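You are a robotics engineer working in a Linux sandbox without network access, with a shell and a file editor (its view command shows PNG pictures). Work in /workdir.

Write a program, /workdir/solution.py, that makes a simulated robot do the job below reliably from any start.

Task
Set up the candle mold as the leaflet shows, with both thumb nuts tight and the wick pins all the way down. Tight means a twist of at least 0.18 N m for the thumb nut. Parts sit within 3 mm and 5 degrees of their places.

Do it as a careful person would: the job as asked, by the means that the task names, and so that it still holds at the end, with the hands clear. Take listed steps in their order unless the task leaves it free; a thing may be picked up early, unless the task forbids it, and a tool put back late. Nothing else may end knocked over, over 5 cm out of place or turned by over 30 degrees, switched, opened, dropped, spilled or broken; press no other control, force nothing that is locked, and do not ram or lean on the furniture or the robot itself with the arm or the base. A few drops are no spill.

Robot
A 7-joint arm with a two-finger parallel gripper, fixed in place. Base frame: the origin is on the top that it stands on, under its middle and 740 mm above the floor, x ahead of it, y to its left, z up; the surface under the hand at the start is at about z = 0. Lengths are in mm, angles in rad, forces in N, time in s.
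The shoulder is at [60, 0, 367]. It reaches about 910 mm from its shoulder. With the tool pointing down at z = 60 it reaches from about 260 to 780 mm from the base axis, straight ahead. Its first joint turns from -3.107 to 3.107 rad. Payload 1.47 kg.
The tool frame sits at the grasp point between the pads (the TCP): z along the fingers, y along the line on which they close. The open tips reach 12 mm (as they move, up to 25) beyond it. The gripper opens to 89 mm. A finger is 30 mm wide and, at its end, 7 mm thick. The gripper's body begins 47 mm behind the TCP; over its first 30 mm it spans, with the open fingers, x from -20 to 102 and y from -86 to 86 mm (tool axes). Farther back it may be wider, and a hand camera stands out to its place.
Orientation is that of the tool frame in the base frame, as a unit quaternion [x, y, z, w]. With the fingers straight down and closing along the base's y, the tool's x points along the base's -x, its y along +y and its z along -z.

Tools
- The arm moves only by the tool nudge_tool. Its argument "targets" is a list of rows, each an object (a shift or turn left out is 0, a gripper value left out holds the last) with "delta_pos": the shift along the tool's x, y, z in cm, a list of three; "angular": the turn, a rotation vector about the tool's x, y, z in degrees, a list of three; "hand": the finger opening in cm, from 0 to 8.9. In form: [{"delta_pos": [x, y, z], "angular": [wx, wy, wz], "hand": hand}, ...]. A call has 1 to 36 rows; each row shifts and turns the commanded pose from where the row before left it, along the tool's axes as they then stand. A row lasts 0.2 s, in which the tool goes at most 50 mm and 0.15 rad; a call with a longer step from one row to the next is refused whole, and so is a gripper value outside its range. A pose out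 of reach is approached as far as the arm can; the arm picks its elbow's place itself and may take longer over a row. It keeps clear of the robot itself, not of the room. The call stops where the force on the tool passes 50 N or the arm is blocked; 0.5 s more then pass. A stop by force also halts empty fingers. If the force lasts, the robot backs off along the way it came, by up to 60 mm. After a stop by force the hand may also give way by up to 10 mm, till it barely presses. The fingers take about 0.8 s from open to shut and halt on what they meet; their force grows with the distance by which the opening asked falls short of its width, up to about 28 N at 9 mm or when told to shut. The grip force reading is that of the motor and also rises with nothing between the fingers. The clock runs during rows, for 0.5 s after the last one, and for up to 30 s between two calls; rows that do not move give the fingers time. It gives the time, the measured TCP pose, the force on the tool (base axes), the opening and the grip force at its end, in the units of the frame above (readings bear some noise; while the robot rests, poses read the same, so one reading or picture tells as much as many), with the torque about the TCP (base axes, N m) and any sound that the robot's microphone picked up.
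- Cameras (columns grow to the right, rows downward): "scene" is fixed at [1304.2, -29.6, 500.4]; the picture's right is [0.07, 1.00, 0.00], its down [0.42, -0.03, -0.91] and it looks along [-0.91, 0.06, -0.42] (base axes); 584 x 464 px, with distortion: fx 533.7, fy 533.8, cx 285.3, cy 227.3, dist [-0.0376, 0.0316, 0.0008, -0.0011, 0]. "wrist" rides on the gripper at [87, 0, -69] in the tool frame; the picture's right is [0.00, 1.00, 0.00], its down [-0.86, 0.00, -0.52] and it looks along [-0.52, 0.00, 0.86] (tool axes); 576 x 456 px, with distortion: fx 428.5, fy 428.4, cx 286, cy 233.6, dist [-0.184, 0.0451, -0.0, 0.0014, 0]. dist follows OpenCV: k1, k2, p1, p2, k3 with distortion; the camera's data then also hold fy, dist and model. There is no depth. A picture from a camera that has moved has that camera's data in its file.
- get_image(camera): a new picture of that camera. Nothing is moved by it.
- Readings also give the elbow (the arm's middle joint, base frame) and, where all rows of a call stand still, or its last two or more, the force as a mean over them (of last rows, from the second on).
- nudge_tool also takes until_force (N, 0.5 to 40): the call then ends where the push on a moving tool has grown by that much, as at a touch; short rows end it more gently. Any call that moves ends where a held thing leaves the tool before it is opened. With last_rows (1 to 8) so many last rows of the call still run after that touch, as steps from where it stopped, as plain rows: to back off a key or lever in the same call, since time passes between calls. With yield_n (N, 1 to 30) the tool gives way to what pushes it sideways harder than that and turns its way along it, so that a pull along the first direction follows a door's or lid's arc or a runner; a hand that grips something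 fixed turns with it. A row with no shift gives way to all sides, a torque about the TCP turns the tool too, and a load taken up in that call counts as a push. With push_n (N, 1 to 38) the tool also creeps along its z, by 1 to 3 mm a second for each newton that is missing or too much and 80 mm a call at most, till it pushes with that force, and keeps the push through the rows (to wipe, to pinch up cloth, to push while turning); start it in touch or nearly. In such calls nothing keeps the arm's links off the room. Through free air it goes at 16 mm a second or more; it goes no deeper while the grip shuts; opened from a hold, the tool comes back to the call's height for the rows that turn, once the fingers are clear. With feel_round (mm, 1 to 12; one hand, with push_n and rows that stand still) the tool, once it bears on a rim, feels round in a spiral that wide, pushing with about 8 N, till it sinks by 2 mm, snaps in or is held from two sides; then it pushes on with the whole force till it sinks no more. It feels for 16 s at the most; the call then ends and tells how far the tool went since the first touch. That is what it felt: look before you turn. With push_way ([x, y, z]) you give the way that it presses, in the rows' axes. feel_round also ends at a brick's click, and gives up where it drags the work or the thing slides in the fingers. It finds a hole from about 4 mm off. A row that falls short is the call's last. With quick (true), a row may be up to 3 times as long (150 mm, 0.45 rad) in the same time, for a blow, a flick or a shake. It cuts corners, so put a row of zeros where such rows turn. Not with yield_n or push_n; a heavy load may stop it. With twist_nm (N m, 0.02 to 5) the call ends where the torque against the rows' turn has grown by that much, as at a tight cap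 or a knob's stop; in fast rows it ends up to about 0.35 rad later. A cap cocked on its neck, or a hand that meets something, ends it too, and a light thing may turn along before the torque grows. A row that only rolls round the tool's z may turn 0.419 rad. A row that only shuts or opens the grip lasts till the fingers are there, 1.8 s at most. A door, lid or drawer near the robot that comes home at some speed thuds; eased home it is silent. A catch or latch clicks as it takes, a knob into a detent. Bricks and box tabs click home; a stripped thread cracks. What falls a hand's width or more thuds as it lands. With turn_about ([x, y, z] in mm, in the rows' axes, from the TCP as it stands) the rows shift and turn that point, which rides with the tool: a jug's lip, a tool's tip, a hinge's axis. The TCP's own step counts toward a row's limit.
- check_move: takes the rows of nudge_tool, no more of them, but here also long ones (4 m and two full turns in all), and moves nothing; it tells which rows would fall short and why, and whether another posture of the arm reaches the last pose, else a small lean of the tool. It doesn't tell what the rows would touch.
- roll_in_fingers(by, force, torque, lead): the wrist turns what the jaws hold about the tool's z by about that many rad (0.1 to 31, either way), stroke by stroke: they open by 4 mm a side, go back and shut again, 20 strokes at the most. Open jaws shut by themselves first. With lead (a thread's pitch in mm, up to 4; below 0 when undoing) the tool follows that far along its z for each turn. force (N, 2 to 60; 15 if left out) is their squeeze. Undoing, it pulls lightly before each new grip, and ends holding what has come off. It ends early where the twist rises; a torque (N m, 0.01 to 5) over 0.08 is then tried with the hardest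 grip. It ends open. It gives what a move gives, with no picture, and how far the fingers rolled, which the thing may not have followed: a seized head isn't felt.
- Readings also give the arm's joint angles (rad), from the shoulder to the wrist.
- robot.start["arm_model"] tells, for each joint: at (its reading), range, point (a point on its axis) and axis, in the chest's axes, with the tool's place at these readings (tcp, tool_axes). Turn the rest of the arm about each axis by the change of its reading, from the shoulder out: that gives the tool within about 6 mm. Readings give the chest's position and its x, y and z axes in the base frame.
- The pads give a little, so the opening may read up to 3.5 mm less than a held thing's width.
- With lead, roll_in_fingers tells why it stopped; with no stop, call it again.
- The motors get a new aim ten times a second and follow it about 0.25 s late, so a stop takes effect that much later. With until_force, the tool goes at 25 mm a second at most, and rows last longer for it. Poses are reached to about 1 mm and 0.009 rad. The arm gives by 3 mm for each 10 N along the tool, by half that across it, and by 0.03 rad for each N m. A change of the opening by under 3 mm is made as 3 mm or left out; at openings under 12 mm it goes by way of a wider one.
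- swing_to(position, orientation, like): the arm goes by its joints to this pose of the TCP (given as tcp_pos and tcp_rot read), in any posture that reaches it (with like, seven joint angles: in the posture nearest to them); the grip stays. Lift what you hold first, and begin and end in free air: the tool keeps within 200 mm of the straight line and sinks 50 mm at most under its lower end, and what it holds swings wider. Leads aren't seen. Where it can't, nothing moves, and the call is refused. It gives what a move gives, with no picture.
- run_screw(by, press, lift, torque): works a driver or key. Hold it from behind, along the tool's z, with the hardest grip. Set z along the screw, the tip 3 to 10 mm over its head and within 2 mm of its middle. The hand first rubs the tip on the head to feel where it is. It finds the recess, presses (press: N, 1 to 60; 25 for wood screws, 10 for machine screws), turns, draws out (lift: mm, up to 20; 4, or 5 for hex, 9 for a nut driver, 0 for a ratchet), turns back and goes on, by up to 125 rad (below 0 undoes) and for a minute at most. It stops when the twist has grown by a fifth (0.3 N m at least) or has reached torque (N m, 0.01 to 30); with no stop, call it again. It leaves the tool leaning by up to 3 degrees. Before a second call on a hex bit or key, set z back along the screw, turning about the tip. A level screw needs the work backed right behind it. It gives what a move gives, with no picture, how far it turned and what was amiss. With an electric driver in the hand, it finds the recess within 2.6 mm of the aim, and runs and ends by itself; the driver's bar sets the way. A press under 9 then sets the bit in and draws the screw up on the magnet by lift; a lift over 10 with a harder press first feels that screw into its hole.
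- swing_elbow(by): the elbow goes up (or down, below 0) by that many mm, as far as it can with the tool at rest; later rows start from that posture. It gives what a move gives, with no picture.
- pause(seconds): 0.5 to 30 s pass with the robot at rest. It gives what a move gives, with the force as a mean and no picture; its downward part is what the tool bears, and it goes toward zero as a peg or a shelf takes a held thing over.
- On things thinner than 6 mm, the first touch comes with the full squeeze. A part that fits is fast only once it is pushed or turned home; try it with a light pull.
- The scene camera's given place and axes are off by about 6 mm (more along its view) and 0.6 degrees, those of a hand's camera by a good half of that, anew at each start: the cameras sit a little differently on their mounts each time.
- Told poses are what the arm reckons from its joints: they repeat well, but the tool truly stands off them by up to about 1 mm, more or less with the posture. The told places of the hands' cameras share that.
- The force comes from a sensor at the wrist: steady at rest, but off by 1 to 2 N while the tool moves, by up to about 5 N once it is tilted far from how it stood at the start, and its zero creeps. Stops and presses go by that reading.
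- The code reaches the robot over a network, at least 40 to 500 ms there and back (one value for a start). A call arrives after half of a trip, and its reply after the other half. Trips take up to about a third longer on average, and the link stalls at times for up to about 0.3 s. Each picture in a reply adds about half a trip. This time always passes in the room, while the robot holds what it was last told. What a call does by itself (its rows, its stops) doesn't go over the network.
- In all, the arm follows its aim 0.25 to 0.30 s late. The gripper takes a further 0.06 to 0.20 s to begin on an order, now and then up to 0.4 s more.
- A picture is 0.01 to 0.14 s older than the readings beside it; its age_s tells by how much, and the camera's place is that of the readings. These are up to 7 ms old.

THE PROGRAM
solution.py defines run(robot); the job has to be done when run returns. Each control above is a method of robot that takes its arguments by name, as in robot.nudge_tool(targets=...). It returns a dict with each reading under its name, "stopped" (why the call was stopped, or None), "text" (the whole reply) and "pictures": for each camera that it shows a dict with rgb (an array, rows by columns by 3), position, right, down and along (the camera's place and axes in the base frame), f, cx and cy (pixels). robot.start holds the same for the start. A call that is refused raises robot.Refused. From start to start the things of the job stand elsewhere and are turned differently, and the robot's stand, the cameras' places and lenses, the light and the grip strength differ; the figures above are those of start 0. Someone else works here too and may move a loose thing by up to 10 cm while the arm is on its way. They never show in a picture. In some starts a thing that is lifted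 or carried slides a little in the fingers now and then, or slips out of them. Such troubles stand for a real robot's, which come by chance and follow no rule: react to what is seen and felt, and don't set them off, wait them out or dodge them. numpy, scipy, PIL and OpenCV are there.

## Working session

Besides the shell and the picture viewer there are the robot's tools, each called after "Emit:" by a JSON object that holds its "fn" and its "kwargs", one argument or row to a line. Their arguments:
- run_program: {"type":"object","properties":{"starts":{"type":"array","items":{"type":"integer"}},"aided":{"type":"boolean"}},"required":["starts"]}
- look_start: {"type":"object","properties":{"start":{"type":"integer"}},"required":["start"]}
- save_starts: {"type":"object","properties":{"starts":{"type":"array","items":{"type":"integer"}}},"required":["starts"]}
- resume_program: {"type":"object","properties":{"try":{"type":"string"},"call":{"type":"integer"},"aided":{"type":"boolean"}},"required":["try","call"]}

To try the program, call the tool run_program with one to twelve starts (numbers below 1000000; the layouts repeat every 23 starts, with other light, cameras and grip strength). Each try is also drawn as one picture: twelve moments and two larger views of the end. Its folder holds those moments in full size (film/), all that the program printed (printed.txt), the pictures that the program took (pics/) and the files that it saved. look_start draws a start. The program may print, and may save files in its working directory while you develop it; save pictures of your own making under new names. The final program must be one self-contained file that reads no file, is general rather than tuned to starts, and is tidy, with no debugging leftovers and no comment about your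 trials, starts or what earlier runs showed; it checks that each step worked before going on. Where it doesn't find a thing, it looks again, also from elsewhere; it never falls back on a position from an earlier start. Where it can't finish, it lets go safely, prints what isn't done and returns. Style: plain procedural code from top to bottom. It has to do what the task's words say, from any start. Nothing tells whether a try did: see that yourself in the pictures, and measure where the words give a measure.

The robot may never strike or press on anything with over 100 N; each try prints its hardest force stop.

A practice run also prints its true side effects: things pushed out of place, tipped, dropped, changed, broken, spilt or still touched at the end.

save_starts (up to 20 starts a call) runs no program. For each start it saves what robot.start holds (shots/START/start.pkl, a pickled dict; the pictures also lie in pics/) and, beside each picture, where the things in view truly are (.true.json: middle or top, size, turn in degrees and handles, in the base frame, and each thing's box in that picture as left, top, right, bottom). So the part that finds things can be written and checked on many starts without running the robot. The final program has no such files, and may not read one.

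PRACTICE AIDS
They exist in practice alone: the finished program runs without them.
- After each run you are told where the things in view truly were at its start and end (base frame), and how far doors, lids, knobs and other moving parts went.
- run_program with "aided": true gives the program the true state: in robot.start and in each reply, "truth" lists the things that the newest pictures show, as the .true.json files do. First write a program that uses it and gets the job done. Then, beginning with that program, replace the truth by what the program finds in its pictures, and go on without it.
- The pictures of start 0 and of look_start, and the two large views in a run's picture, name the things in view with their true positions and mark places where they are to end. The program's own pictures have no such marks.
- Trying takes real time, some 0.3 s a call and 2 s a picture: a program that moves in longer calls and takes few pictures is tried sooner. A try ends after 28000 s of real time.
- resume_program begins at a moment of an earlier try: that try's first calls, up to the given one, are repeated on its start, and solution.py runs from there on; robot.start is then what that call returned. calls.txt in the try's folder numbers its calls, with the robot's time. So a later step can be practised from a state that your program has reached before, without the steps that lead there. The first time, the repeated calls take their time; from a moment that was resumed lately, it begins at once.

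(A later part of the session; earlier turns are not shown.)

```bash
cd /workdir && cat src/b_vision.py
```

```text
# ---------------------------------------------------------------- pictures

def balanced(rgb):
    """The picture with its colour cast and brightness evened out against the bench."""
    image = rgb.astype(np.float32)
    pixels = image[::4, ::4].reshape(-1, 3) + 1
    warmth = np.log(pixels[:, :2] / pixels[:, 1:])
    wooden = pixels[(warmth[:, 0] > 0.08) & (warmth[:, 0] < 0.48) & (warmth[:, 1] > 0.24)
                    & (warmth[:, 1] < 0.75) & (pixels[:, 0] > 70)]
    if len(wooden) < 300:
        return image
    lighter = wooden[wooden[:, 1] >= np.percentile(wooden[:, 1], 30)]
    return image * (BENCH_COLOUR / np.median(lighter, axis=0)).astype(np.float32)


def make_view(picture):
    pose = frame(picture["position"])
    axes = np.array([picture["right"], picture["down"], picture["along"]], float).T
    pose[:3, :3] = Rotation.from_matrix(axes).as_matrix()
    return {"image": balanced(picture["rgb"]), "told": pose, "pose": pose, "fingers": None,
            "focal": np.array([picture["f"], picture.get("fy", picture["f"])]),
            "middle": np.array([picture["cx"], picture["cy"]]),
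            "lens": np.array(picture.get("dist", np.zeros(5)), float)}


def project(view, points):
    """Pixels of base-frame points; what lies far outside the view lands off the picture."""
    local = (points - view["pose"][:3, 3]) @ view["pose"][:3, :3]
    depth = np.maximum(local[..., 2], 1.0)
    x, y = local[..., 0] / depth, local[..., 1] / depth
    k1, k2, p1, p2, k3 = view["lens"]
    square = np.minimum(x * x + y * y, 1.7)
    gain = 1 + square * (k1 + square * (k2 + square * k3))
    bent = np.stack([x * gain + 2 * p1 * x * y * (square < 1.7) + p2 * (square + 2 * np.minimum(x * x, 1.7)),
                     y * gain + 2 * p2 * x * y * (square < 1.7) + p1 * (square + 2 * np.minimum(y * y, 1.7))], -1)
    return bent * view["focal"] + view["middle"]


def sample(view, pixels, border=cv2.BORDER_REPLICATE):
    pixels = np.clip(pixels, -1000, 5000).astype(np.float32)
    return cv2.remap(view["image"], pixels[..., 0], pixels[..., 1], cv2.INTER_LINEAR,
                     borderMode=border, borderValue=tuple(BENCH_COLOUR))


def visible(view, points):
    """Which points are inside the picture and not behind a finger."""
    pixels = project(view, points)
    size = np.array(view["image"].shape[1::-1])
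    seen = ((pixels > 4) & (pixels < size - 5)).all(axis=1)
    if view["fingers"] is not None:
        to_tool = np.linalg.inv(view["tool"])
        eye = carry(to_tool, view["pose"][:3, 3])
        rays = carry(to_tool, points) - eye + 1e-9
        cuts = (view["fingers"][:, :, None] - eye) / rays
        enter, leave = cuts.min(axis=1).max(axis=2), cuts.max(axis=1).min(axis=2)
        seen &= ~((enter < leave) & (enter < 1)).any(axis=0)
    return seen


def plan_view(view, centre, reach, z, step):
    """The picture laid onto the level plane at z, and each cell's place on that plane."""
    ticks = np.arange(-reach, reach + step / 2, step)
    x, y = np.meshgrid(centre[0] + ticks, centre[1] + ticks)
    cells = np.stack([x, y, np.full_like(x, z)], -1)
    return sample(view, project(view, cells), cv2.BORDER_CONSTANT), cells


def log_ratio(image, first, second):
    return np.log((image[..., first] + 6) / (image[..., second] + 6))


def ramp(values, low, high):
    return np.clip((values - low) / (high - low), 0, 1).astype(np.float32)


def stencil(outlines, yaw, step, filled=True):
    """A kernel that takes the mean over these outlines, turned by yaw."""
    turned = [carry(level(0, 0, 0, yaw), outline)[:, :2] / step for outline in outlines]
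    half = int(max(np.linalg.norm(outline, axis=1).max() for outline in turned)) + 2
    kernel = np.zeros((2 * half + 1, 2 * half + 1), np.uint8)
    corners = [np.round((outline + half) * 16).astype(np.int32) for outline in turned]
    if filled:
        cv2.fillPoly(kernel, corners, 255, cv2.LINE_AA, 4)
    else:
        cv2.polylines(kernel, corners, True, 255, 1, cv2.LINE_AA, 4)
    return kernel.astype(np.float32) / kernel.sum()


def mean_over(feature, outlines, yaw, step, filled=True):
    return cv2.filter2D(feature, -1, stencil(outlines, yaw, step, filled))


def peaks(scores, yaws, cells, floor, count, spacing):
    """Level poses at the highest peaks of score maps, which are one for each yaw."""
    scores = np.array(scores)
    best = scores.max(axis=0)
    rows, columns = np.nonzero((best == maximum_filter(best, spacing)) & (best > floor))
    order = np.argsort(-best[rows, columns])[:count]
    return [level(*cells[row, column], yaws[scores[:, row, column].argmax()])
            for row, column in zip(rows[order], columns[order])]


# ---------------------------------------------------------------- fitting outlines

def silhouette(corners, eye):
    """The corners of a convex body that form its outline as seen from the eye."""
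    ahead = corners.mean(axis=0) - eye
    axes = np.linalg.svd(ahead[None])[2]
    local = (corners - eye) @ axes.T
    flat = (1000 * local[:, 1:] / local[:, :1]).astype(np.float32)
    return corners[cv2.convexHull(flat, returnPoints=False).ravel()]


def closed(corners, colour):
    """An outline: the starts and ends of its stretches, a point inside, its colour."""
    return corners, np.roll(corners, -1, axis=0), corners.mean(axis=0), colour


def plate_outline(eye):
    """The edges of the plate's top that face away from the eye."""
    starts, ends, inside, colour = closed(rectangle(*PLATE), BLUE)
    middles = (starts + ends) / 2
    far = ((middles - inside) * (eye - middles)).sum(axis=1) < 0
    return starts[far], ends[far], inside, colour


def prism_outline(kind, eye):
    """The edges of a tube or nut that show from its side."""
    top, bottom = (ring(SIDES[kind], HALF[kind], z) for z in (0, -HEIGHT[kind]))
    middles = (top + np.roll(top, -1, axis=0)) / 2
    facing = ((eye - middles) * middles).sum(axis=1) > 0
    long = facing | np.roll(facing, 1) if SIDES[kind] else facing ^ np.roll(facing, 1)
    upper, lower = facing | (eye[2] > 0), facing | (eye[2] < -HEIGHT[kind])
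    return (np.vstack([top[long], top[upper], bottom[lower]]),
            np.vstack([bottom[long], np.roll(top, -1, axis=0)[upper], np.roll(bottom, -1, axis=0)[lower]]),
            middle_of(kind, np.eye(4)), ANY_COLOUR)


def outlines_of(kind, eye, on_its_side):
    """What shows of a part, in its own frame."""
    if kind == "mold":
        outlines = [plate_outline(eye)]
        for tube, x in TUBES.items():
            half = HALF[tube] - 3.0
            corners = np.vstack([ring(SIDES[tube], half, PLATE[2], x),
                                 ring(SIDES[tube], half, PLUG_TOP - 3.6, x),
                                 ring(SIDES[tube], half - 1.9, PLUG_TOP, x)])
            outlines.append(closed(silhouette(corners, eye), RED))
        return outlines
    if on_its_side and kind != "pin":
        return [prism_outline(kind, eye)]
    half = HALF[kind]
    if kind in TUBES:
        return [closed(ring(SIDES[kind], half - TUBE_WALL, 0), HOLLOW),
                closed(ring(SIDES[kind], half, 0), GREY)]
    if kind == "bridge":
        return [closed(rectangle(BRIDGE_HALF_LENGTH, half, 0), ANY_COLOUR)] + [
            closed(ring(0, radius, 0, x, 16), HOLE) for x, radius in BRIDGE_HOLES.items()]
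    if kind == "nut":
        return [closed(ring(0, half, 0), ANY_COLOUR), closed(ring(0, 3.0, 0, 0, 20), HOLE)]
    rings = [ring(0, radius, z) for radius, z in PIN_PROFILE]
    head = silhouette(np.vstack(rings), eye)
    if np.linalg.norm(eye) < 150:
        return [closed(head, ANY_COLOUR), closed(rings[0], ANY_COLOUR)]
    if on_its_side:
        shaft = np.vstack([ring(0, PIN_SHAFT_RADIUS, z, steps=6) for z in (-PIN_HEAD - 2, 4 - HEIGHT[kind])])
        return [closed(head, YELLOW), closed(silhouette(shaft, eye), GREY)]
    return [closed(head, YELLOW)]


def find_edges(view, kind, pose, reach):
    """Looks across the part's expected outline for the real one, up to reach pixels away.

    Returns the outline's visible points, their normals and found pixels in the picture,
    whether an edge was found at each, and the share of the outline that is visible.
    """
    eye = carry(np.linalg.inv(pose), view["pose"][:3, 3])
    spacing = 3 * np.linalg.norm(eye) / view["focal"][0]
    offsets = np.arange(-reach - 1.5, reach + 1.6, 0.25)
    parts, total = [], 0
    for starts, ends, inside, colour in outlines_of(kind, eye, lying(pose)):
        counts = np.maximum(1, np.linalg.norm(ends - starts, axis=1) // spacing).astype(int)
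        along = np.repeat(ends - starts, counts, axis=0)
        shares = np.concatenate([(np.arange(count) + 0.5) / count for count in counts] + [[]])
        points = np.repeat(starts, counts, axis=0) + along * shares[:, None]
        total += len(points)
        seen = visible(view, carry(pose, points))
        if not seen.any():
            continue
        points, along = points[seen], along[seen]
        pixels = project(view, carry(pose, points))
        tangents = project(view, carry(pose, points + 1e-3 * along)) - pixels
        tangents /= np.linalg.norm(tangents, axis=1, keepdims=True) + 1e-12
        outward = project(view, carry(pose, points + 1e-3 * (points - inside))) - pixels
        normals = tangents[:, ::-1] * [1, -1]
        normals *= np.sign((normals * outward).sum(axis=1, keepdims=True))
        lines = pixels[:, None] + offsets[:, None] * normals[:, None]
        profiles = sum(sample(view, lines + side * tangents[:, None]) for side in (-0.8, 0, 0.8)) / 3
        slopes = -4 * gaussian_filter1d(profiles, 2.5, axis=1, order=1, mode="nearest")
        if colour is ANY_COLOUR or kind in TUBES and reach * spacing < 3:
            fall = np.linalg.norm(slopes, axis=2) / 1.5
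        else:
            fall = slopes @ np.array(colour)
        crests = (fall[:, 1:-1] >= fall[:, :-2]) & (fall[:, 1:-1] > fall[:, 2:]) & (abs(offsets[1:-1]) <= reach)
        at = (fall[:, 1:-1] * crests).argmax(axis=1) + 1
        before, top, after = (fall[np.arange(len(at)), at + shift] for shift in (-1, 0, 1))
        shift = offsets[at] + 0.125 * np.clip((after - before) / (2 * top - before - after + 1e-6), -1, 1)
        found = (top > 3.5) & (abs(offsets[at]) <= reach)
        parts.append((points, normals, pixels + shift[:, None] * normals, found))
    if not parts:
        return np.zeros((0, 3)), np.zeros((0, 2)), np.zeros((0, 2)), np.zeros(0, bool), 0.0
    points, normals, pixels, found = (np.concatenate(column) for column in zip(*parts))
    return points, normals, pixels, found, len(points) / total


def misfit(view, pose, edges):
    points, normals, pixels = edges[:3]
    return ((project(view, carry(pose, points)) - pixels) * normals).sum(axis=1)


def softened(residuals, scale):
    """Residuals whose squares grow only slowly beyond the scale, so that strays count little."""
    return np.sign(residuals) * np.sqrt(np.log1p((residuals / scale) ** 2))


def fit_part(views, kind, guess, slack, reaches):
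    """The pose at which the part's outline lies on the edges in the views.

    Also returns the share of the visible outline that fits, and the share that is visible.
    """
    def posed(scaled):
        return guess @ frame(*np.split(scaled * slack, 2))

    scaled = np.zeros(6)
    for reach in reaches:
        edges = [find_edges(view, kind, posed(scaled), reach) for view in views]
        found, shown = np.concatenate([edge[3] for edge in edges]), np.mean([edge[4] for edge in edges])
        if found.sum() < 12:
            return guess, 0.0, shown

        def errors(scaled):
            return np.concatenate([misfit(view, posed(scaled), edge) for view, edge in zip(views, edges)])

        scaled = least_squares(lambda trial: np.r_[softened(errors(trial)[found], reach / 3), trial],
                               scaled, method="lm", xtol=1e-4, ftol=1e-4).x
    return posed(scaled), np.mean(found & (abs(errors(scaled)) < 0.9)), shown


# ---------------------------------------------------------------- finding things

def guess_mold(view, centre, reach):
    """Where three red plugs stand in a row on a blue plate."""
    step = 3.0
    plan, cells = plan_view(view, centre, reach, 23.0, step)
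    red = ramp(log_ratio(plan, 0, 1), 0.5, 0.75)
    blue = ramp(log_ratio(plan, 2, 0), -0.25, 0.0)
    plugs = [ring(0, 19, 0, x) for x in TUBES.values()]
    plate = [rectangle(135, 33, 0)]
    yaws = np.radians(np.arange(0, 180, 4))
    scores = [(mean_over(red, plugs, yaw, step) - mean_over(red, plate, yaw, step, False))
              * mean_over(blue, plate, yaw, step, False) for yaw in yaws]
    return [raised(pose, -23.0) for pose in peaks(scores, yaws, cells, 0.15, 1, 25)]


def guess_tubes(view, kind, centre, reach, top):
    """Where a thin grey rim of this shape shows."""
    step = 1.25
    plan, cells = plan_view(view, centre, reach, top, step)
    shape = cv2.getStructuringElement(cv2.MORPH_ELLIPSE, (7, 7))
    rims = ramp(cv2.morphologyEx(plan @ np.float32(GREY), cv2.MORPH_TOPHAT, shape), 4, 25)
    dark = ramp(plan[..., 2], 130, 70)
    sides, half = SIDES[kind], HALF[kind]
    yaws = np.radians(np.arange(0, 360 / sides, 5)) if sides else [0.0]
    inside = mean_over(dark, [ring(0, 15, 0)], 0, step)
    scores = [inside * mean_over(rims, [ring(sides, half - TUBE_WALL / 2, 0)], yaw, step, False)
              for yaw in yaws]
    return peaks(scores, yaws, cells, 0.25, 3, 25)


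def guess_bridge(view, centre, reach, top):
    """Where dark dots on brown wood are spaced like the bridge's holes."""
    step = 1.0
    plan, cells = plan_view(view, centre, reach + BRIDGE_HALF_LENGTH, top, step)
    around = np.dstack([mean_over(plan[..., channel], [ring(0, 7, 0)], 0, step, False) for channel in range(3)])
    closing = cv2.morphologyEx(plan[..., 0], cv2.MORPH_CLOSE, np.ones((11, 11), np.uint8))
    darkness = 1 - cv2.GaussianBlur(plan[..., 0], (0, 0), 0.9) / (np.minimum(around[..., 0], closing) + 5)
    brown = (abs(log_ratio(around, 0, 1) - 0.34) < 0.18) & (abs(log_ratio(around, 1, 2) - 0.25) < 0.22)
    dots = np.array([pose[:2, 3] for pose in peaks([darkness * brown], [0.0], cells, 0.33, 40, 11)])
    holes = np.array(list(BRIDGE_HOLES))
    guesses = []
    for first, second in itertools.combinations(dots, 2):
        length = np.linalg.norm(second - first)
        along = (second - first) / length
        for one, other in itertools.combinations(holes, 2):
            if abs(length - (other - one)) < 2 + 0.015 * length:
                middle = (first + second) / 2 - along * (one + other) / 2
                gaps = np.linalg.norm((middle + holes[:, None] * along)[:, None] - dots, axis=2).min(axis=1)
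                if (gaps < 3).sum() >= 3:
                    guesses.append((np.minimum(gaps, 5).sum(), *middle, np.arctan2(along[1], along[0])))
    return [level(x, y, top, yaw) for _, x, y, yaw in sorted(guesses)[:1]]


def yellowness(image):
    return ramp(log_ratio(image, 1, 2), 0.62, 0.85) * ramp(log_ratio(image, 0, 1), 0.75, 0.6)


def guess_nuts(view, centre, reach, top):
    """Where a dark dot shows in a disc that is yellow or glares."""
    step = 1.0
    plan, cells = plan_view(view, centre, reach, top, step)
    face = [ring(0, 6.5, 0), ring(0, 9.5, 0)]
    brass = np.maximum(yellowness(plan), ramp(plan[..., 1], 170, 200))
    middle = mean_over(plan[..., 1], [ring(0, 1.5, 0)], 0, step)
    darkness = 1 - middle / (mean_over(plan[..., 1], face, 0, step, False) + 1)
    return peaks([mean_over(brass, face, 0, step, False) ** 2 * darkness], [0.0], cells, 0.08, 10, 15)


def guess_pins(view, centre, reach, top):
    """Where a yellow spot as large as a pin's head shows."""
    step, depth = 1.25, PIN_HEAD / 2
    plan, cells = plan_view(view, centre, reach, top - depth, step)
    score = cv2.GaussianBlur(mean_over(yellowness(plan), [ring(0, HALF["pin"] + 2, 0)], 0, step), (0, 0), 2)
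    return [raised(pose, depth) for pose in peaks([score], [0.0], cells, 0.3, 8, 11)]


def find_standing(view, kind, centre, reach):
    """The parts of a kind that stand within reach of the centre, as (quality, kind, pose)."""
    top = PIN_TOP_IN_BLOCK if kind == "pin" else HEIGHT[kind]
    if kind in TUBES:
        guesses = guess_tubes(view, kind, centre, reach, top)
    else:
        guesses = {"bridge": guess_bridge, "nut": guess_nuts, "pin": guess_pins}[kind](view, centre, reach, top)
    found = []
    for guess in guesses:
        scale = view["focal"][0] / np.linalg.norm(guess[:3, 3] - view["pose"][:3, 3])
        widest = max(2.5, (2 if kind in TUBES else 4) * scale)
        pose, fitting, shown = fit_part([view], kind, guess, STANDING, (widest, (widest + 2) / 2, 2))
        if fitting > MIN_FIT[kind] and shown > 0.5:
            found.append((fitting ** 3 * shown * min(scale, 2) ** 0.5, kind, pose))
    return found


def greyness(image):
    blue = log_ratio(image, 2, 0)
    return ramp(blue, -0.45, -0.25) * ramp(blue, 0.2, 0.1)


def along_shaft(views, head):
    """The pose of a lying pin with its head here and its shaft where a thin grey line leads away."""
    poses = [laid("pin", head, yaw, pitch) for yaw in np.radians(np.arange(0, 360, 2))
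             for pitch in np.arange(-0.5, 0.8, 0.07)[::3 - len(views)] if 90 * np.sin(pitch) < head[2] + 3]
    lines = np.array([(0, y, z) for y in (0, -4, 4) for z in range(-30, -94, -4)], float)
    points = np.array([carry(pose, lines) for pose in poses])
    score = 0
    for view in views:
        middle, left, right = np.split(log_ratio(sample(view, project(view, points)), 2, 0), 3, axis=1)
        score = score + np.clip(np.minimum(abs(middle - left), abs(middle - right)), 0, 0.2).mean(axis=1)
    return poses[np.argmax(score)]


def find_lying(views, kind, centre, reach, lifts, count):
    """The ways in which a part may lie near the centre, lifted off the bench by so much, as (quality, pose)."""
    length, width, above = PATCH[kind]
    step, yaws, found = width / 6, np.radians(np.arange(0, 180, 6)), []
    for lift in lifts:
        plans = [plan_view(view, centre, reach, HALF[kind] + lift + above, step) for view in views]
        patch = sum((greyness if kind in TUBES else yellowness)(plan) for plan, _ in plans) / len(plans)
        scores = [mean_over(patch, [rectangle(length - step, width - step, 0)], yaw, step)
                  - mean_over(patch, [rectangle(length + 2 * step, width + 2 * step, 0)], yaw, step, False)
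                  for yaw in yaws]
        for peak in peaks(scores, yaws, plans[0][1], 0.25, count, 15):
            middle = peak[:3, 3] - (0, 0, above)
            guesses = [along_shaft(views, middle)] if kind == "pin" else [
                laid(kind, middle, heading(peak), pitch) for pitch in ((-0.25, 0, 0.25) if lift else (0,))]
            for guess in guesses:
                pose, fitting, shown = fit_part(views, kind, guess, LYING, (7, 5, 3, 2))
                found.append((fitting * min(1, shown / 0.6), pose))
    return sorted(found, key=lambda way: -way[0])


def find_leaflet(views, mold):
    """The ends of the leaflet's foot: the edge of the largest white patch that faces the mold."""
    white = False
    for view in views:
        plan, cells = plan_view(view, mold[:2, 3], 600, 0.0, 4.0)
        white = white | (log_ratio(plan, 2, 0) > -0.25) & (plan[..., 1] > 110) & (plan[..., 1] < 245)
    white &= (abs(carry(np.linalg.inv(mold), cells)[..., :2]) > (180, 70)).any(axis=2)
    white = cv2.morphologyEx(white.astype(np.uint8), cv2.MORPH_OPEN, np.ones((5, 5), np.uint8))
    white = cv2.morphologyEx(white, cv2.MORPH_CLOSE, np.ones((7, 7), np.uint8))
    contours = cv2.findContours(white, cv2.RETR_EXTERNAL, cv2.CHAIN_APPROX_SIMPLE)[0]
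    best, foot = 0.0, None
    for contour in contours:
        if cv2.contourArea(contour) < 1000:
            continue
        hull = cv2.approxPolyDP(cv2.convexHull(contour), 2.5, True)[:, 0]
        corners = cells[hull[:, 1], hull[:, 0]]
        for first, second in zip(corners, np.roll(corners, -1, axis=0)):
            facing = np.cross(first - mold[:3, 3], first - second)[2]
            score = facing / np.linalg.norm((first + second) / 2 - mold[:3, 3]) ** 2
            if score > best:
                best, foot = score, (first, second)
    return foot
```

```bash
cd /workdir && cat src/c_motion.py
```

```text
# ---------------------------------------------------------------- moving

def hand_pose(position, facing, tilt=0.0):
    """The tool pointing down with its camera on the side it faces; tilt swings the fingers that way."""
    return level(*position, facing) @ frame(turn=(np.pi, 0, 0)) @ frame(turn=(0, tilt, 0))


def bearing(position):
    return np.arctan2(position[1] - SHOULDER[1], position[0] - SHOULDER[0])


def distance_out(position):
    return np.hypot(position[0] - SHOULDER[0], position[1] - SHOULDER[1])


def spot_at(angle, distance, z=0.0):
    return np.array([SHOULDER[0] + distance * np.cos(angle), SHOULDER[1] + distance * np.sin(angle), z])


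def wrist_roll(pose):
    """The last joint's angle, which is 0 with the camera on the side away from the robot."""
    return wrapped(bearing(pose[:3, 3]) - heading(pose) - np.pi)


def no_lower(pose, height):
    return raised(pose, max(0.0, height - pose[2, 3]))


def stretch(pose):
    """How far the wrist is from the shoulder when the tool stands at this pose."""
    arm = carry(pose, (0, 0, -WRIST_BEHIND)) - SHOULDER
    along = arm @ pose[:3, 2]
    return np.hypot(along, np.sqrt(arm @ arm - along ** 2) - WRIST_ASIDE)


def rows_along(start, poses, pace):
    rows = []
    for goal in poses:
        shift, turn = goal[:3, 3] - start[:3, 3], turn_of(between(start, goal))
        turn_pace = 0.36 if np.linalg.norm(turn[:2]) < 1e-6 and np.linalg.norm(shift) < 1e-6 else 0.13
        count = int(np.ceil(max(np.linalg.norm(shift) / pace, np.linalg.norm(turn) / turn_pace) - 1e-6))
        for index in range(count):
            axes = (start @ frame(turn=turn * index / count))[:3, :3]
            rows.append({"delta_pos": (shift @ axes / count / 10).tolist(),
                         "angular": np.degrees(turn / count).tolist()})
        start = goal
    return rows


def note(job, reply):
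    """Takes in a reply's readings."""
    job["tool"] = frame(reply["tcp_pos"], Rotation.from_quat(reply["tcp_rot"]).as_rotvec())
    job["opening"] = reply["grip_width"]
    job["reply"] = reply
    return reply


def move(job, poses, pace=35.0, rest=0, opening=None):
    """Moves through free air by way of the poses, then rests for so many rows."""
    rows = rows_along(job["aim"], poses, pace) + [{}] * rest
    if opening is not None:
        rows.insert(0, {"hand": opening / 10})
    for first in range(0, len(rows), 36):
        reply = note(job, job["robot"].nudge_tool(targets=rows[first:first + 36]))
        if reply["stopped"]:
            job["aim"] = job["tool"]
            raise RuntimeError(f"a move was stopped: {reply['stopped']}")
    job["aim"] = poses[-1]
    if np.linalg.norm(job["tool"][:3, 3] - job["aim"][:3, 3]) > 12:
        job["aim"] = job["tool"]
        raise RuntimeError("the arm fell short of its aim")


def swing(job, goal):
    """Goes to the goal by the joints, into the posture with the elbow straight up."""
    like = [bearing(goal[:3, 3]), 0, 0, 2.2, 0, 0.9, wrist_roll(goal)]
    reply = note(job, job["robot"].swing_to(position=goal[:3, 3].tolist(), like=[float(angle) for angle in like],
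                                            orientation=Rotation.from_matrix(goal[:3, :3]).as_quat().tolist()))
    job["aim"] = job["tool"] if reply["stopped"] else goal
    if reply["stopped"]:
        raise RuntimeError(f"a swing was stopped: {reply['stopped']}")


def travel(job, goal, height=CLEAR_HEIGHT + 30, opening=None):
    """Goes up to the height, over to the goal and down to it, and comes to rest there."""
    if job["aim"][2, 3] < height - 1:
        move(job, [no_lower(job["aim"], height)])
    swing(job, no_lower(goal, height))
    move(job, [goal], rest=3, opening=opening)


def reachable(job, goal):
    reply = job["robot"].check_move(targets=rows_along(job["aim"], [goal], 6)[:36] or [{}])
    trace("  check", reply["text"][:150])
    return not reply.get("would fall short")


def feel_towards(job, goal, force, pace):
    """Moves straight towards the goal and tells whether a touch ended the move."""
    start, way = job["aim"], goal[:3, 3] - job["aim"][:3, 3]
    rows = rows_along(start, [goal], max(pace, np.linalg.norm(way) / 35))
    reply = note(job, job["robot"].nudge_tool(targets=rows or [{}], until_force=force))
    job["aim"] = goal
    if reply["stopped"]:
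        job["aim"] = frame(way * np.dot(job["tool"][:3, 3] - start[:3, 3], way) / (way @ way + 1e-9)) @ start
    return bool(reply["stopped"])


def feel_way(job, by, force, pace=4.0):
    """Moves straight up by so much (down, below 0) and tells whether a touch ended the move."""
    return feel_towards(job, raised(job["aim"], by), force, pace)


def settle(job, goal, points, tolerance):
    """Comes at the goal anew until the points, which ride with the tool, stand over their places."""
    for attempt in range(16):
        move(job, [raised(goal, 4) @ frame(turn=(0, 0, 0.03)), goal], 8, rest=3)
        errors = (carry(job["tool"], points) - carry(goal, points))[:, :2]
        if np.linalg.norm(errors, axis=1).max() < tolerance * (1 + attempt / 12):
            return
        error = between(goal, job["tool"])
        job["aim"] = goal @ frame(error[:3, 3] / 4, turn_of(error) / 4)


def set_opening(job, opening):
    note(job, job["robot"].nudge_tool(targets=[{"hand": opening / 10}]))


def photograph(job):
    view = make_view(job["robot"].get_image(camera="wrist")["pictures"]["wrist"])
    view["pose"] = view["told"] @ job["camera error"]
    view["tool"] = job["tool"]
    view["fingers"] = hand_boxes(job["opening"])[:8]
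    return view


def look_at(job, point, distance, roll=0.0):
    """A picture of the point: from straight above if it is far out, else with the tool upright."""
    tilt = 0.0 if roll else np.interp(distance_out(point), (350, 560), (0, CAMERA_SLANT))
    sight = np.array([-np.sin(CAMERA_SLANT), 0, np.cos(CAMERA_SLANT)])
    pose = hand_pose(point, bearing(point) - roll, tilt) @ frame(-distance * sight - CAMERA_PLACE)
    place = pose[:3, 3]
    pose[:3, 3] = spot_at(bearing(place), np.clip(distance_out(place), 290, 680 + 120 * tilt), place[2])
    travel(job, pose)
    return photograph(job)
```

```bash
cd /workdir && cat src/d_world.py
```

```text
# ---------------------------------------------------------------- what stands where

def fit_mold(views, guess):
    """The mold's pose and the hand camera's mounting error that together explain all views.

    Also returns the share of the mold's outline that fits.
    """
    slack = np.array([50, 50, 0.5, 3, 3, 3, 0.006, 0.006, 0.006])
    scaled = np.zeros(9)

    def unpack(scaled):
        values = scaled * slack
        error = frame(values[3:6], values[6:])
        return guess @ level(*values[:2], 0, values[2]), error, [dict(view, pose=view["told"] @ error) for view in views]

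    for reach in (32, 24, 12, 6, 3, 2):
        mold, error, moved = unpack(scaled)
        edges = [find_edges(view, "mold", mold, reach) for view in moved]
        found = np.concatenate([edge[3] for edge in edges])
        if found.sum() < 60:
            return mold, error, 0.0

        def errors(scaled):
            mold, _, moved = unpack(scaled)
            return np.concatenate([misfit(view, mold, edge) for view, edge in zip(moved, edges)])

        scaled = least_squares(lambda trial: np.r_[softened(errors(trial)[found], reach / 3), 2 * trial],
                               scaled, method="lm", xtol=1e-5, ftol=1e-5).x
    return *unpack(scaled)[:2], np.mean(found & (abs(errors(scaled)) < 1.2))


def find_mold(job):
    """Finds the mold, and learns from views all round it how the hand camera really sits."""
    hints = guess_mold(make_view(job["robot"].start["pictures"]["scene"]), (300, 150), 750)
    spots = [pose[:3, 3] for pose in hints]
    spots += [spot_at(angle, 500) for angle in (0, 0.7, 1.4, -0.7, -1.4)]
    for spot in spots:
        views = [look_at(job, spot, 440)]
        for guess in guess_mold(views[0], spot, 350):
            middle = raised(guess, STUD_TOP + 16)[:3, 3]
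            poses = [hand_pose(middle, bearing(middle) - roll) for roll in (-2.35, -0.8, 0.8, 2.35)]
            travel(job, poses[0])
            views.append(photograph(job))
            for pose in poses[1:]:
                move(job, [pose], rest=4)
                views.append(photograph(job))
            mold, error, fitting = max((fit_mold(views, pose) for pose in (guess, guess @ level(0, 0, 0, np.pi))),
                                       key=lambda result: result[2])
            trace("mold", mold[:2, 3], np.degrees(heading(mold)), error[:3, 3], turn_of(error) * 1000, fitting)
            if fitting > 0.6:
                job["mold"], job["camera error"] = mold, error
                return [dict(view, pose=view["told"] @ error) for view in views]
    raise RuntimeError("the mold was not found")


def same_thing(kind, pose, other_kind, other):
    return (kind == other_kind or kind in TUBES and other_kind in TUBES) and apart(pose, other) < 1.8 * HALF[kind]


def behind_leaflet(job, pose):
    if job["leaflet"] is None:
        return False
    first, second = job["leaflet"]
    return np.cross(first - pose[:3, 3], first - second)[2] < 0


def update_parts(job, views, centre, reach):
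    """Matches the loose parts with what the views show round the centre; returns those that were seen."""
    loose = [part for part in job["parts"] if not part["placed"] and part is not job["held"]]
    sightings = [sighting for view in views for kind in SIDES if any(part["kind"] == kind for part in loose)
                 for sighting in find_standing(view, kind, centre, reach)]
    things = [(part["kind"], part["pose"]) for part in job["parts"] if part["placed"]]
    seen, strays = [], []
    for _, kind, pose in sorted(sightings, key=lambda sighting: -sighting[0]):
        if behind_leaflet(job, pose) or any(same_thing(kind, pose, *thing) for thing in things):
            continue
        things.append((kind, pose))
        known = [part for part in loose if part["kind"] == kind and part["pose"] is not None
                 and apart(part["pose"], pose) < 12]
        if known:
            known[0]["pose"] = turned_like(kind, pose, known[0]["pose"])
            seen.append(known[0]["name"])
        else:
            strays.append((kind, pose))
    for kind, pose in strays:
        unseen = [part for part in loose if part["kind"] == kind and part["name"] not in seen
                  and (part["pose"] is None or apart(part["pose"], pose) < 130)]
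        if unseen:
            part = min(unseen, key=lambda part: 130 if part["pose"] is None else apart(part["pose"], pose))
            part["pose"] = pose
            seen.append(part["name"])
            trace("  found", part["name"], pose[:2, 3], np.degrees(heading(pose)))
    return seen


def survey(job, views=()):
    """Looks over the bench round the mold, and again from other sides while a loose part is missing."""
    loose = [part for part in job["parts"] if not part["placed"]]
    for part in loose:
        part["pose"] = None
    set_opening(job, 89)
    rounds = [([(-180, -140), (-180, 90), (180, 90), (180, -140)], 0.0),
              ([(330, 80), (330, -130), (0, -260), (-330, -130), (-330, 80), (0, 110)], 0.0),
              ([(-200, 100), (200, 100), (200, -160), (-200, -160)], 1.2),
              ([(-200, -160), (200, -160), (200, 100), (-200, 100)], -1.2)]
    for spots, roll in rounds:
        views = [*views, *(look_at(job, carry(job["mold"], (x, y, 0)), 470 if roll else 440, roll) for x, y in spots)]
        if job["leaflet"] is None:
            job["leaflet"] = find_leaflet(views, job["mold"])
        update_parts(job, views, job["mold"][:2, 3], 480)
        if all(part["pose"] is not None for part in loose):
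            break
        views = []
    if not job["block"]:
        job["block"] = [part["pose"] for part in loose if part["kind"] == "pin" and part["pose"] is not None]


# ---------------------------------------------------------------- planning a grip

def walls(pose, outline):
    """Points on the upright walls from an outline down to the bench."""
    corners = carry(pose, outline)
    rim = np.vstack([np.linspace(first, second, 1 + int(np.linalg.norm(second - first) / 5), endpoint=False)
                     for first, second in zip(corners, np.roll(corners, -1, axis=0))])
    return np.vstack([rim - (0, 0, down) for down in np.arange(0, rim[:, 2].max(), 7)])


def footprint(kind):
    return rectangle(BRIDGE_HALF_LENGTH, HALF[kind], 0) if kind == "bridge" else ring(SIDES[kind], HALF[kind], 0, steps=16)


def obstacles(job, left_out):
    """Points on everything that the hand has to keep clear of, but for one part."""
    mold = job["mold"]
    points = [walls(np.eye(4), STAND), walls(mold, rectangle(*PLATE)), walls(mold, rectangle(166, 11, 6))]
    points += [walls(mold, ring(0, 3.5, STUD_TOP, x, 6)) for x in STUDS]
    points += [walls(mold, ring(0, 26, PLUG_TOP, x, 12)) for x in TUBES.values()]
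    points += [walls(pose, ring(0, 32, BLOCK_TOP - PIN_TOP_IN_BLOCK, steps=16)) for pose in job["block"]]
    points += [walls(part["pose"], footprint(part["kind"])) for part in job["parts"]
               if part is not left_out and part["pose"] is not None]
    if job["leaflet"] is not None:
        first, second = job["leaflet"]
        along = (second - first) / np.linalg.norm(second - first)
        back = np.cross((0, 0, 1), along)
        foot = np.linspace(first - 30 * along, second + 30 * along, 50) - 5 * back
        points += [foot + z * (0.42 * back + (0, 0, 1)) for z in range(0, 280, 10)]
    return np.vstack(points)


def clearance(tool, boxes, points):
    local = carry(np.linalg.inv(tool), points).astype(np.float32)
    local = local[(abs(local[:, :2] - (30, 0)) < (105, 95)).all(axis=1)]
    gaps = np.maximum(np.maximum(boxes[:, None, 0] - local, local - boxes[:, None, 1]), 0)
    return np.sqrt((gaps ** 2).sum(axis=2).min(initial=400))


def lifted_clear(kind, pose):
    """The part's pose once it is high enough to pass over everything on the bench."""
    return no_lower(pose, CLEAR_HEIGHT + HEIGHT[kind])


def awkwardness(kind, pose, grip, points):
    """How awkward it is to grip or release the part at this pose; infinite where it can't be done."""
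    tool = pose @ grip
    stretches = [stretch(step @ grip) for step in np.linspace(pose, lifted_clear(kind, pose), 4)]
    near, far = min(stretches), max(stretches)
    roll = abs(wrist_roll(tool))
    if far > FULL_STRETCH - 4 or near < 172 or roll > 2.85:
        return np.inf
    room = clearance(tool, np.vstack([hand_boxes(OPENING[kind]), hand_boxes(2 * HALF[kind])[:2]]), points)
    if room < 1.5:
        return np.inf
    return (0.3 * max(0, 10 - room) + 0.05 * max(0, far - 625) + 0.03 * max(0, 230 - near)
            + 0.15 * roll + max(0, roll - 2.2))


def grip_on(kind, tilt, offset):
    """The tool's pose in the frame of the part that it grips."""
    pad = GRIP_DEPTH[kind] / 2
    middle = -GRIP_DEPTH[kind] + pad * np.cos(tilt) + 15 * abs(np.sin(tilt))
    return hand_pose((offset, 0, middle), 0, tilt) @ frame((0, 0, pad - finger_reach(2 * HALF[kind])))


def grips_for(part, fitting):
    """Grips on the part with their costs: for fitting it to the mold, or else for just moving it."""
    kind = part["kind"]
    tilts = {"nut": TILTS[:1], "bridge": TILTS[:3]}.get(kind, TILTS) if fitting else TILTS
    offsets = (0, 40, -40, 80, -80, 120, -120) if kind == "bridge" and not fitting else (0,)
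    return [(3 * abs(tilt) + abs(offset) / 30, grip_on(kind, tilt, offset)) for tilt in tilts for offset in offsets]


def easiest(job, part, poses, grip, points):
    """Of the poses and those in which the part stands the same, the least awkward in this grip, after its cost."""
    ways = [(awkwardness(part["kind"], turned, grip, points), turned)
            for pose in poses for turned in alike(part["kind"], pose)
            if not any(np.allclose(turned @ grip, tool, atol=(0.2, 0.2, 0.2, 15)) for tool in job["barred"])]
    return min(ways, key=lambda way: way[0], default=(np.inf, None))


def plan_grip(job, part, goals, grips):
    """The least awkward way to take the part to one of the goals: its pose, the grip and the goal, or None."""
    points = obstacles(job, part)
    best, plan = np.inf, None
    for cost, grip in grips:
        if cost < best:
            taking, pose = easiest(job, part, [part["pose"]], grip, points)
            leaving, goal = easiest(job, part, goals if cost + taking < best else [], grip, points)
            if cost + taking + leaving < best:
                best, plan = cost + taking + leaving, (pose, grip, goal)
    trace("  plan", part["name"], best, *([] if plan is None else ["tilt", np.arcsin(plan[1][2, 0]), "at", plan[1][:3, 3], "rolls", wrist_roll(plan[0] @ plan[1]), wrist_roll(plan[2] @ plan[1])]))
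    return plan


def free_places(job, part):
    """The roomiest places in easy reach where the part could stand for a while."""
    kind, points = part["kind"], obstacles(job, part)[::3, :2]
    near = job["tool"] if part["pose"] is None else part["pose"]
    places = []
    for x, y, yaw in itertools.product(range(-250, 301, 25), range(-270, 131, 25),
                                       (0, 0.5, -0.5, np.pi / 2) if kind == "bridge" else (0,)):
        pose = job["mold"] @ level(x, y, HEIGHT[kind], yaw)
        if 330 < distance_out(pose[:3, 3]) < 640 and not behind_leaflet(job, pose):
            local = abs((points - pose[:2, 3]) @ pose[:2, :2]) - (BRIDGE_HALF_LENGTH - 25 if kind == "bridge" else 0, 0)
            room = np.linalg.norm(np.maximum(local, 0), axis=1).min()
            if room > HALF[kind] + 25:
                places.append((apart(pose, near) / 15 + abs(y) / 15 - min(room, 90), len(places), pose))
    return [pose for *_, pose in sorted(places)[:3]]
```

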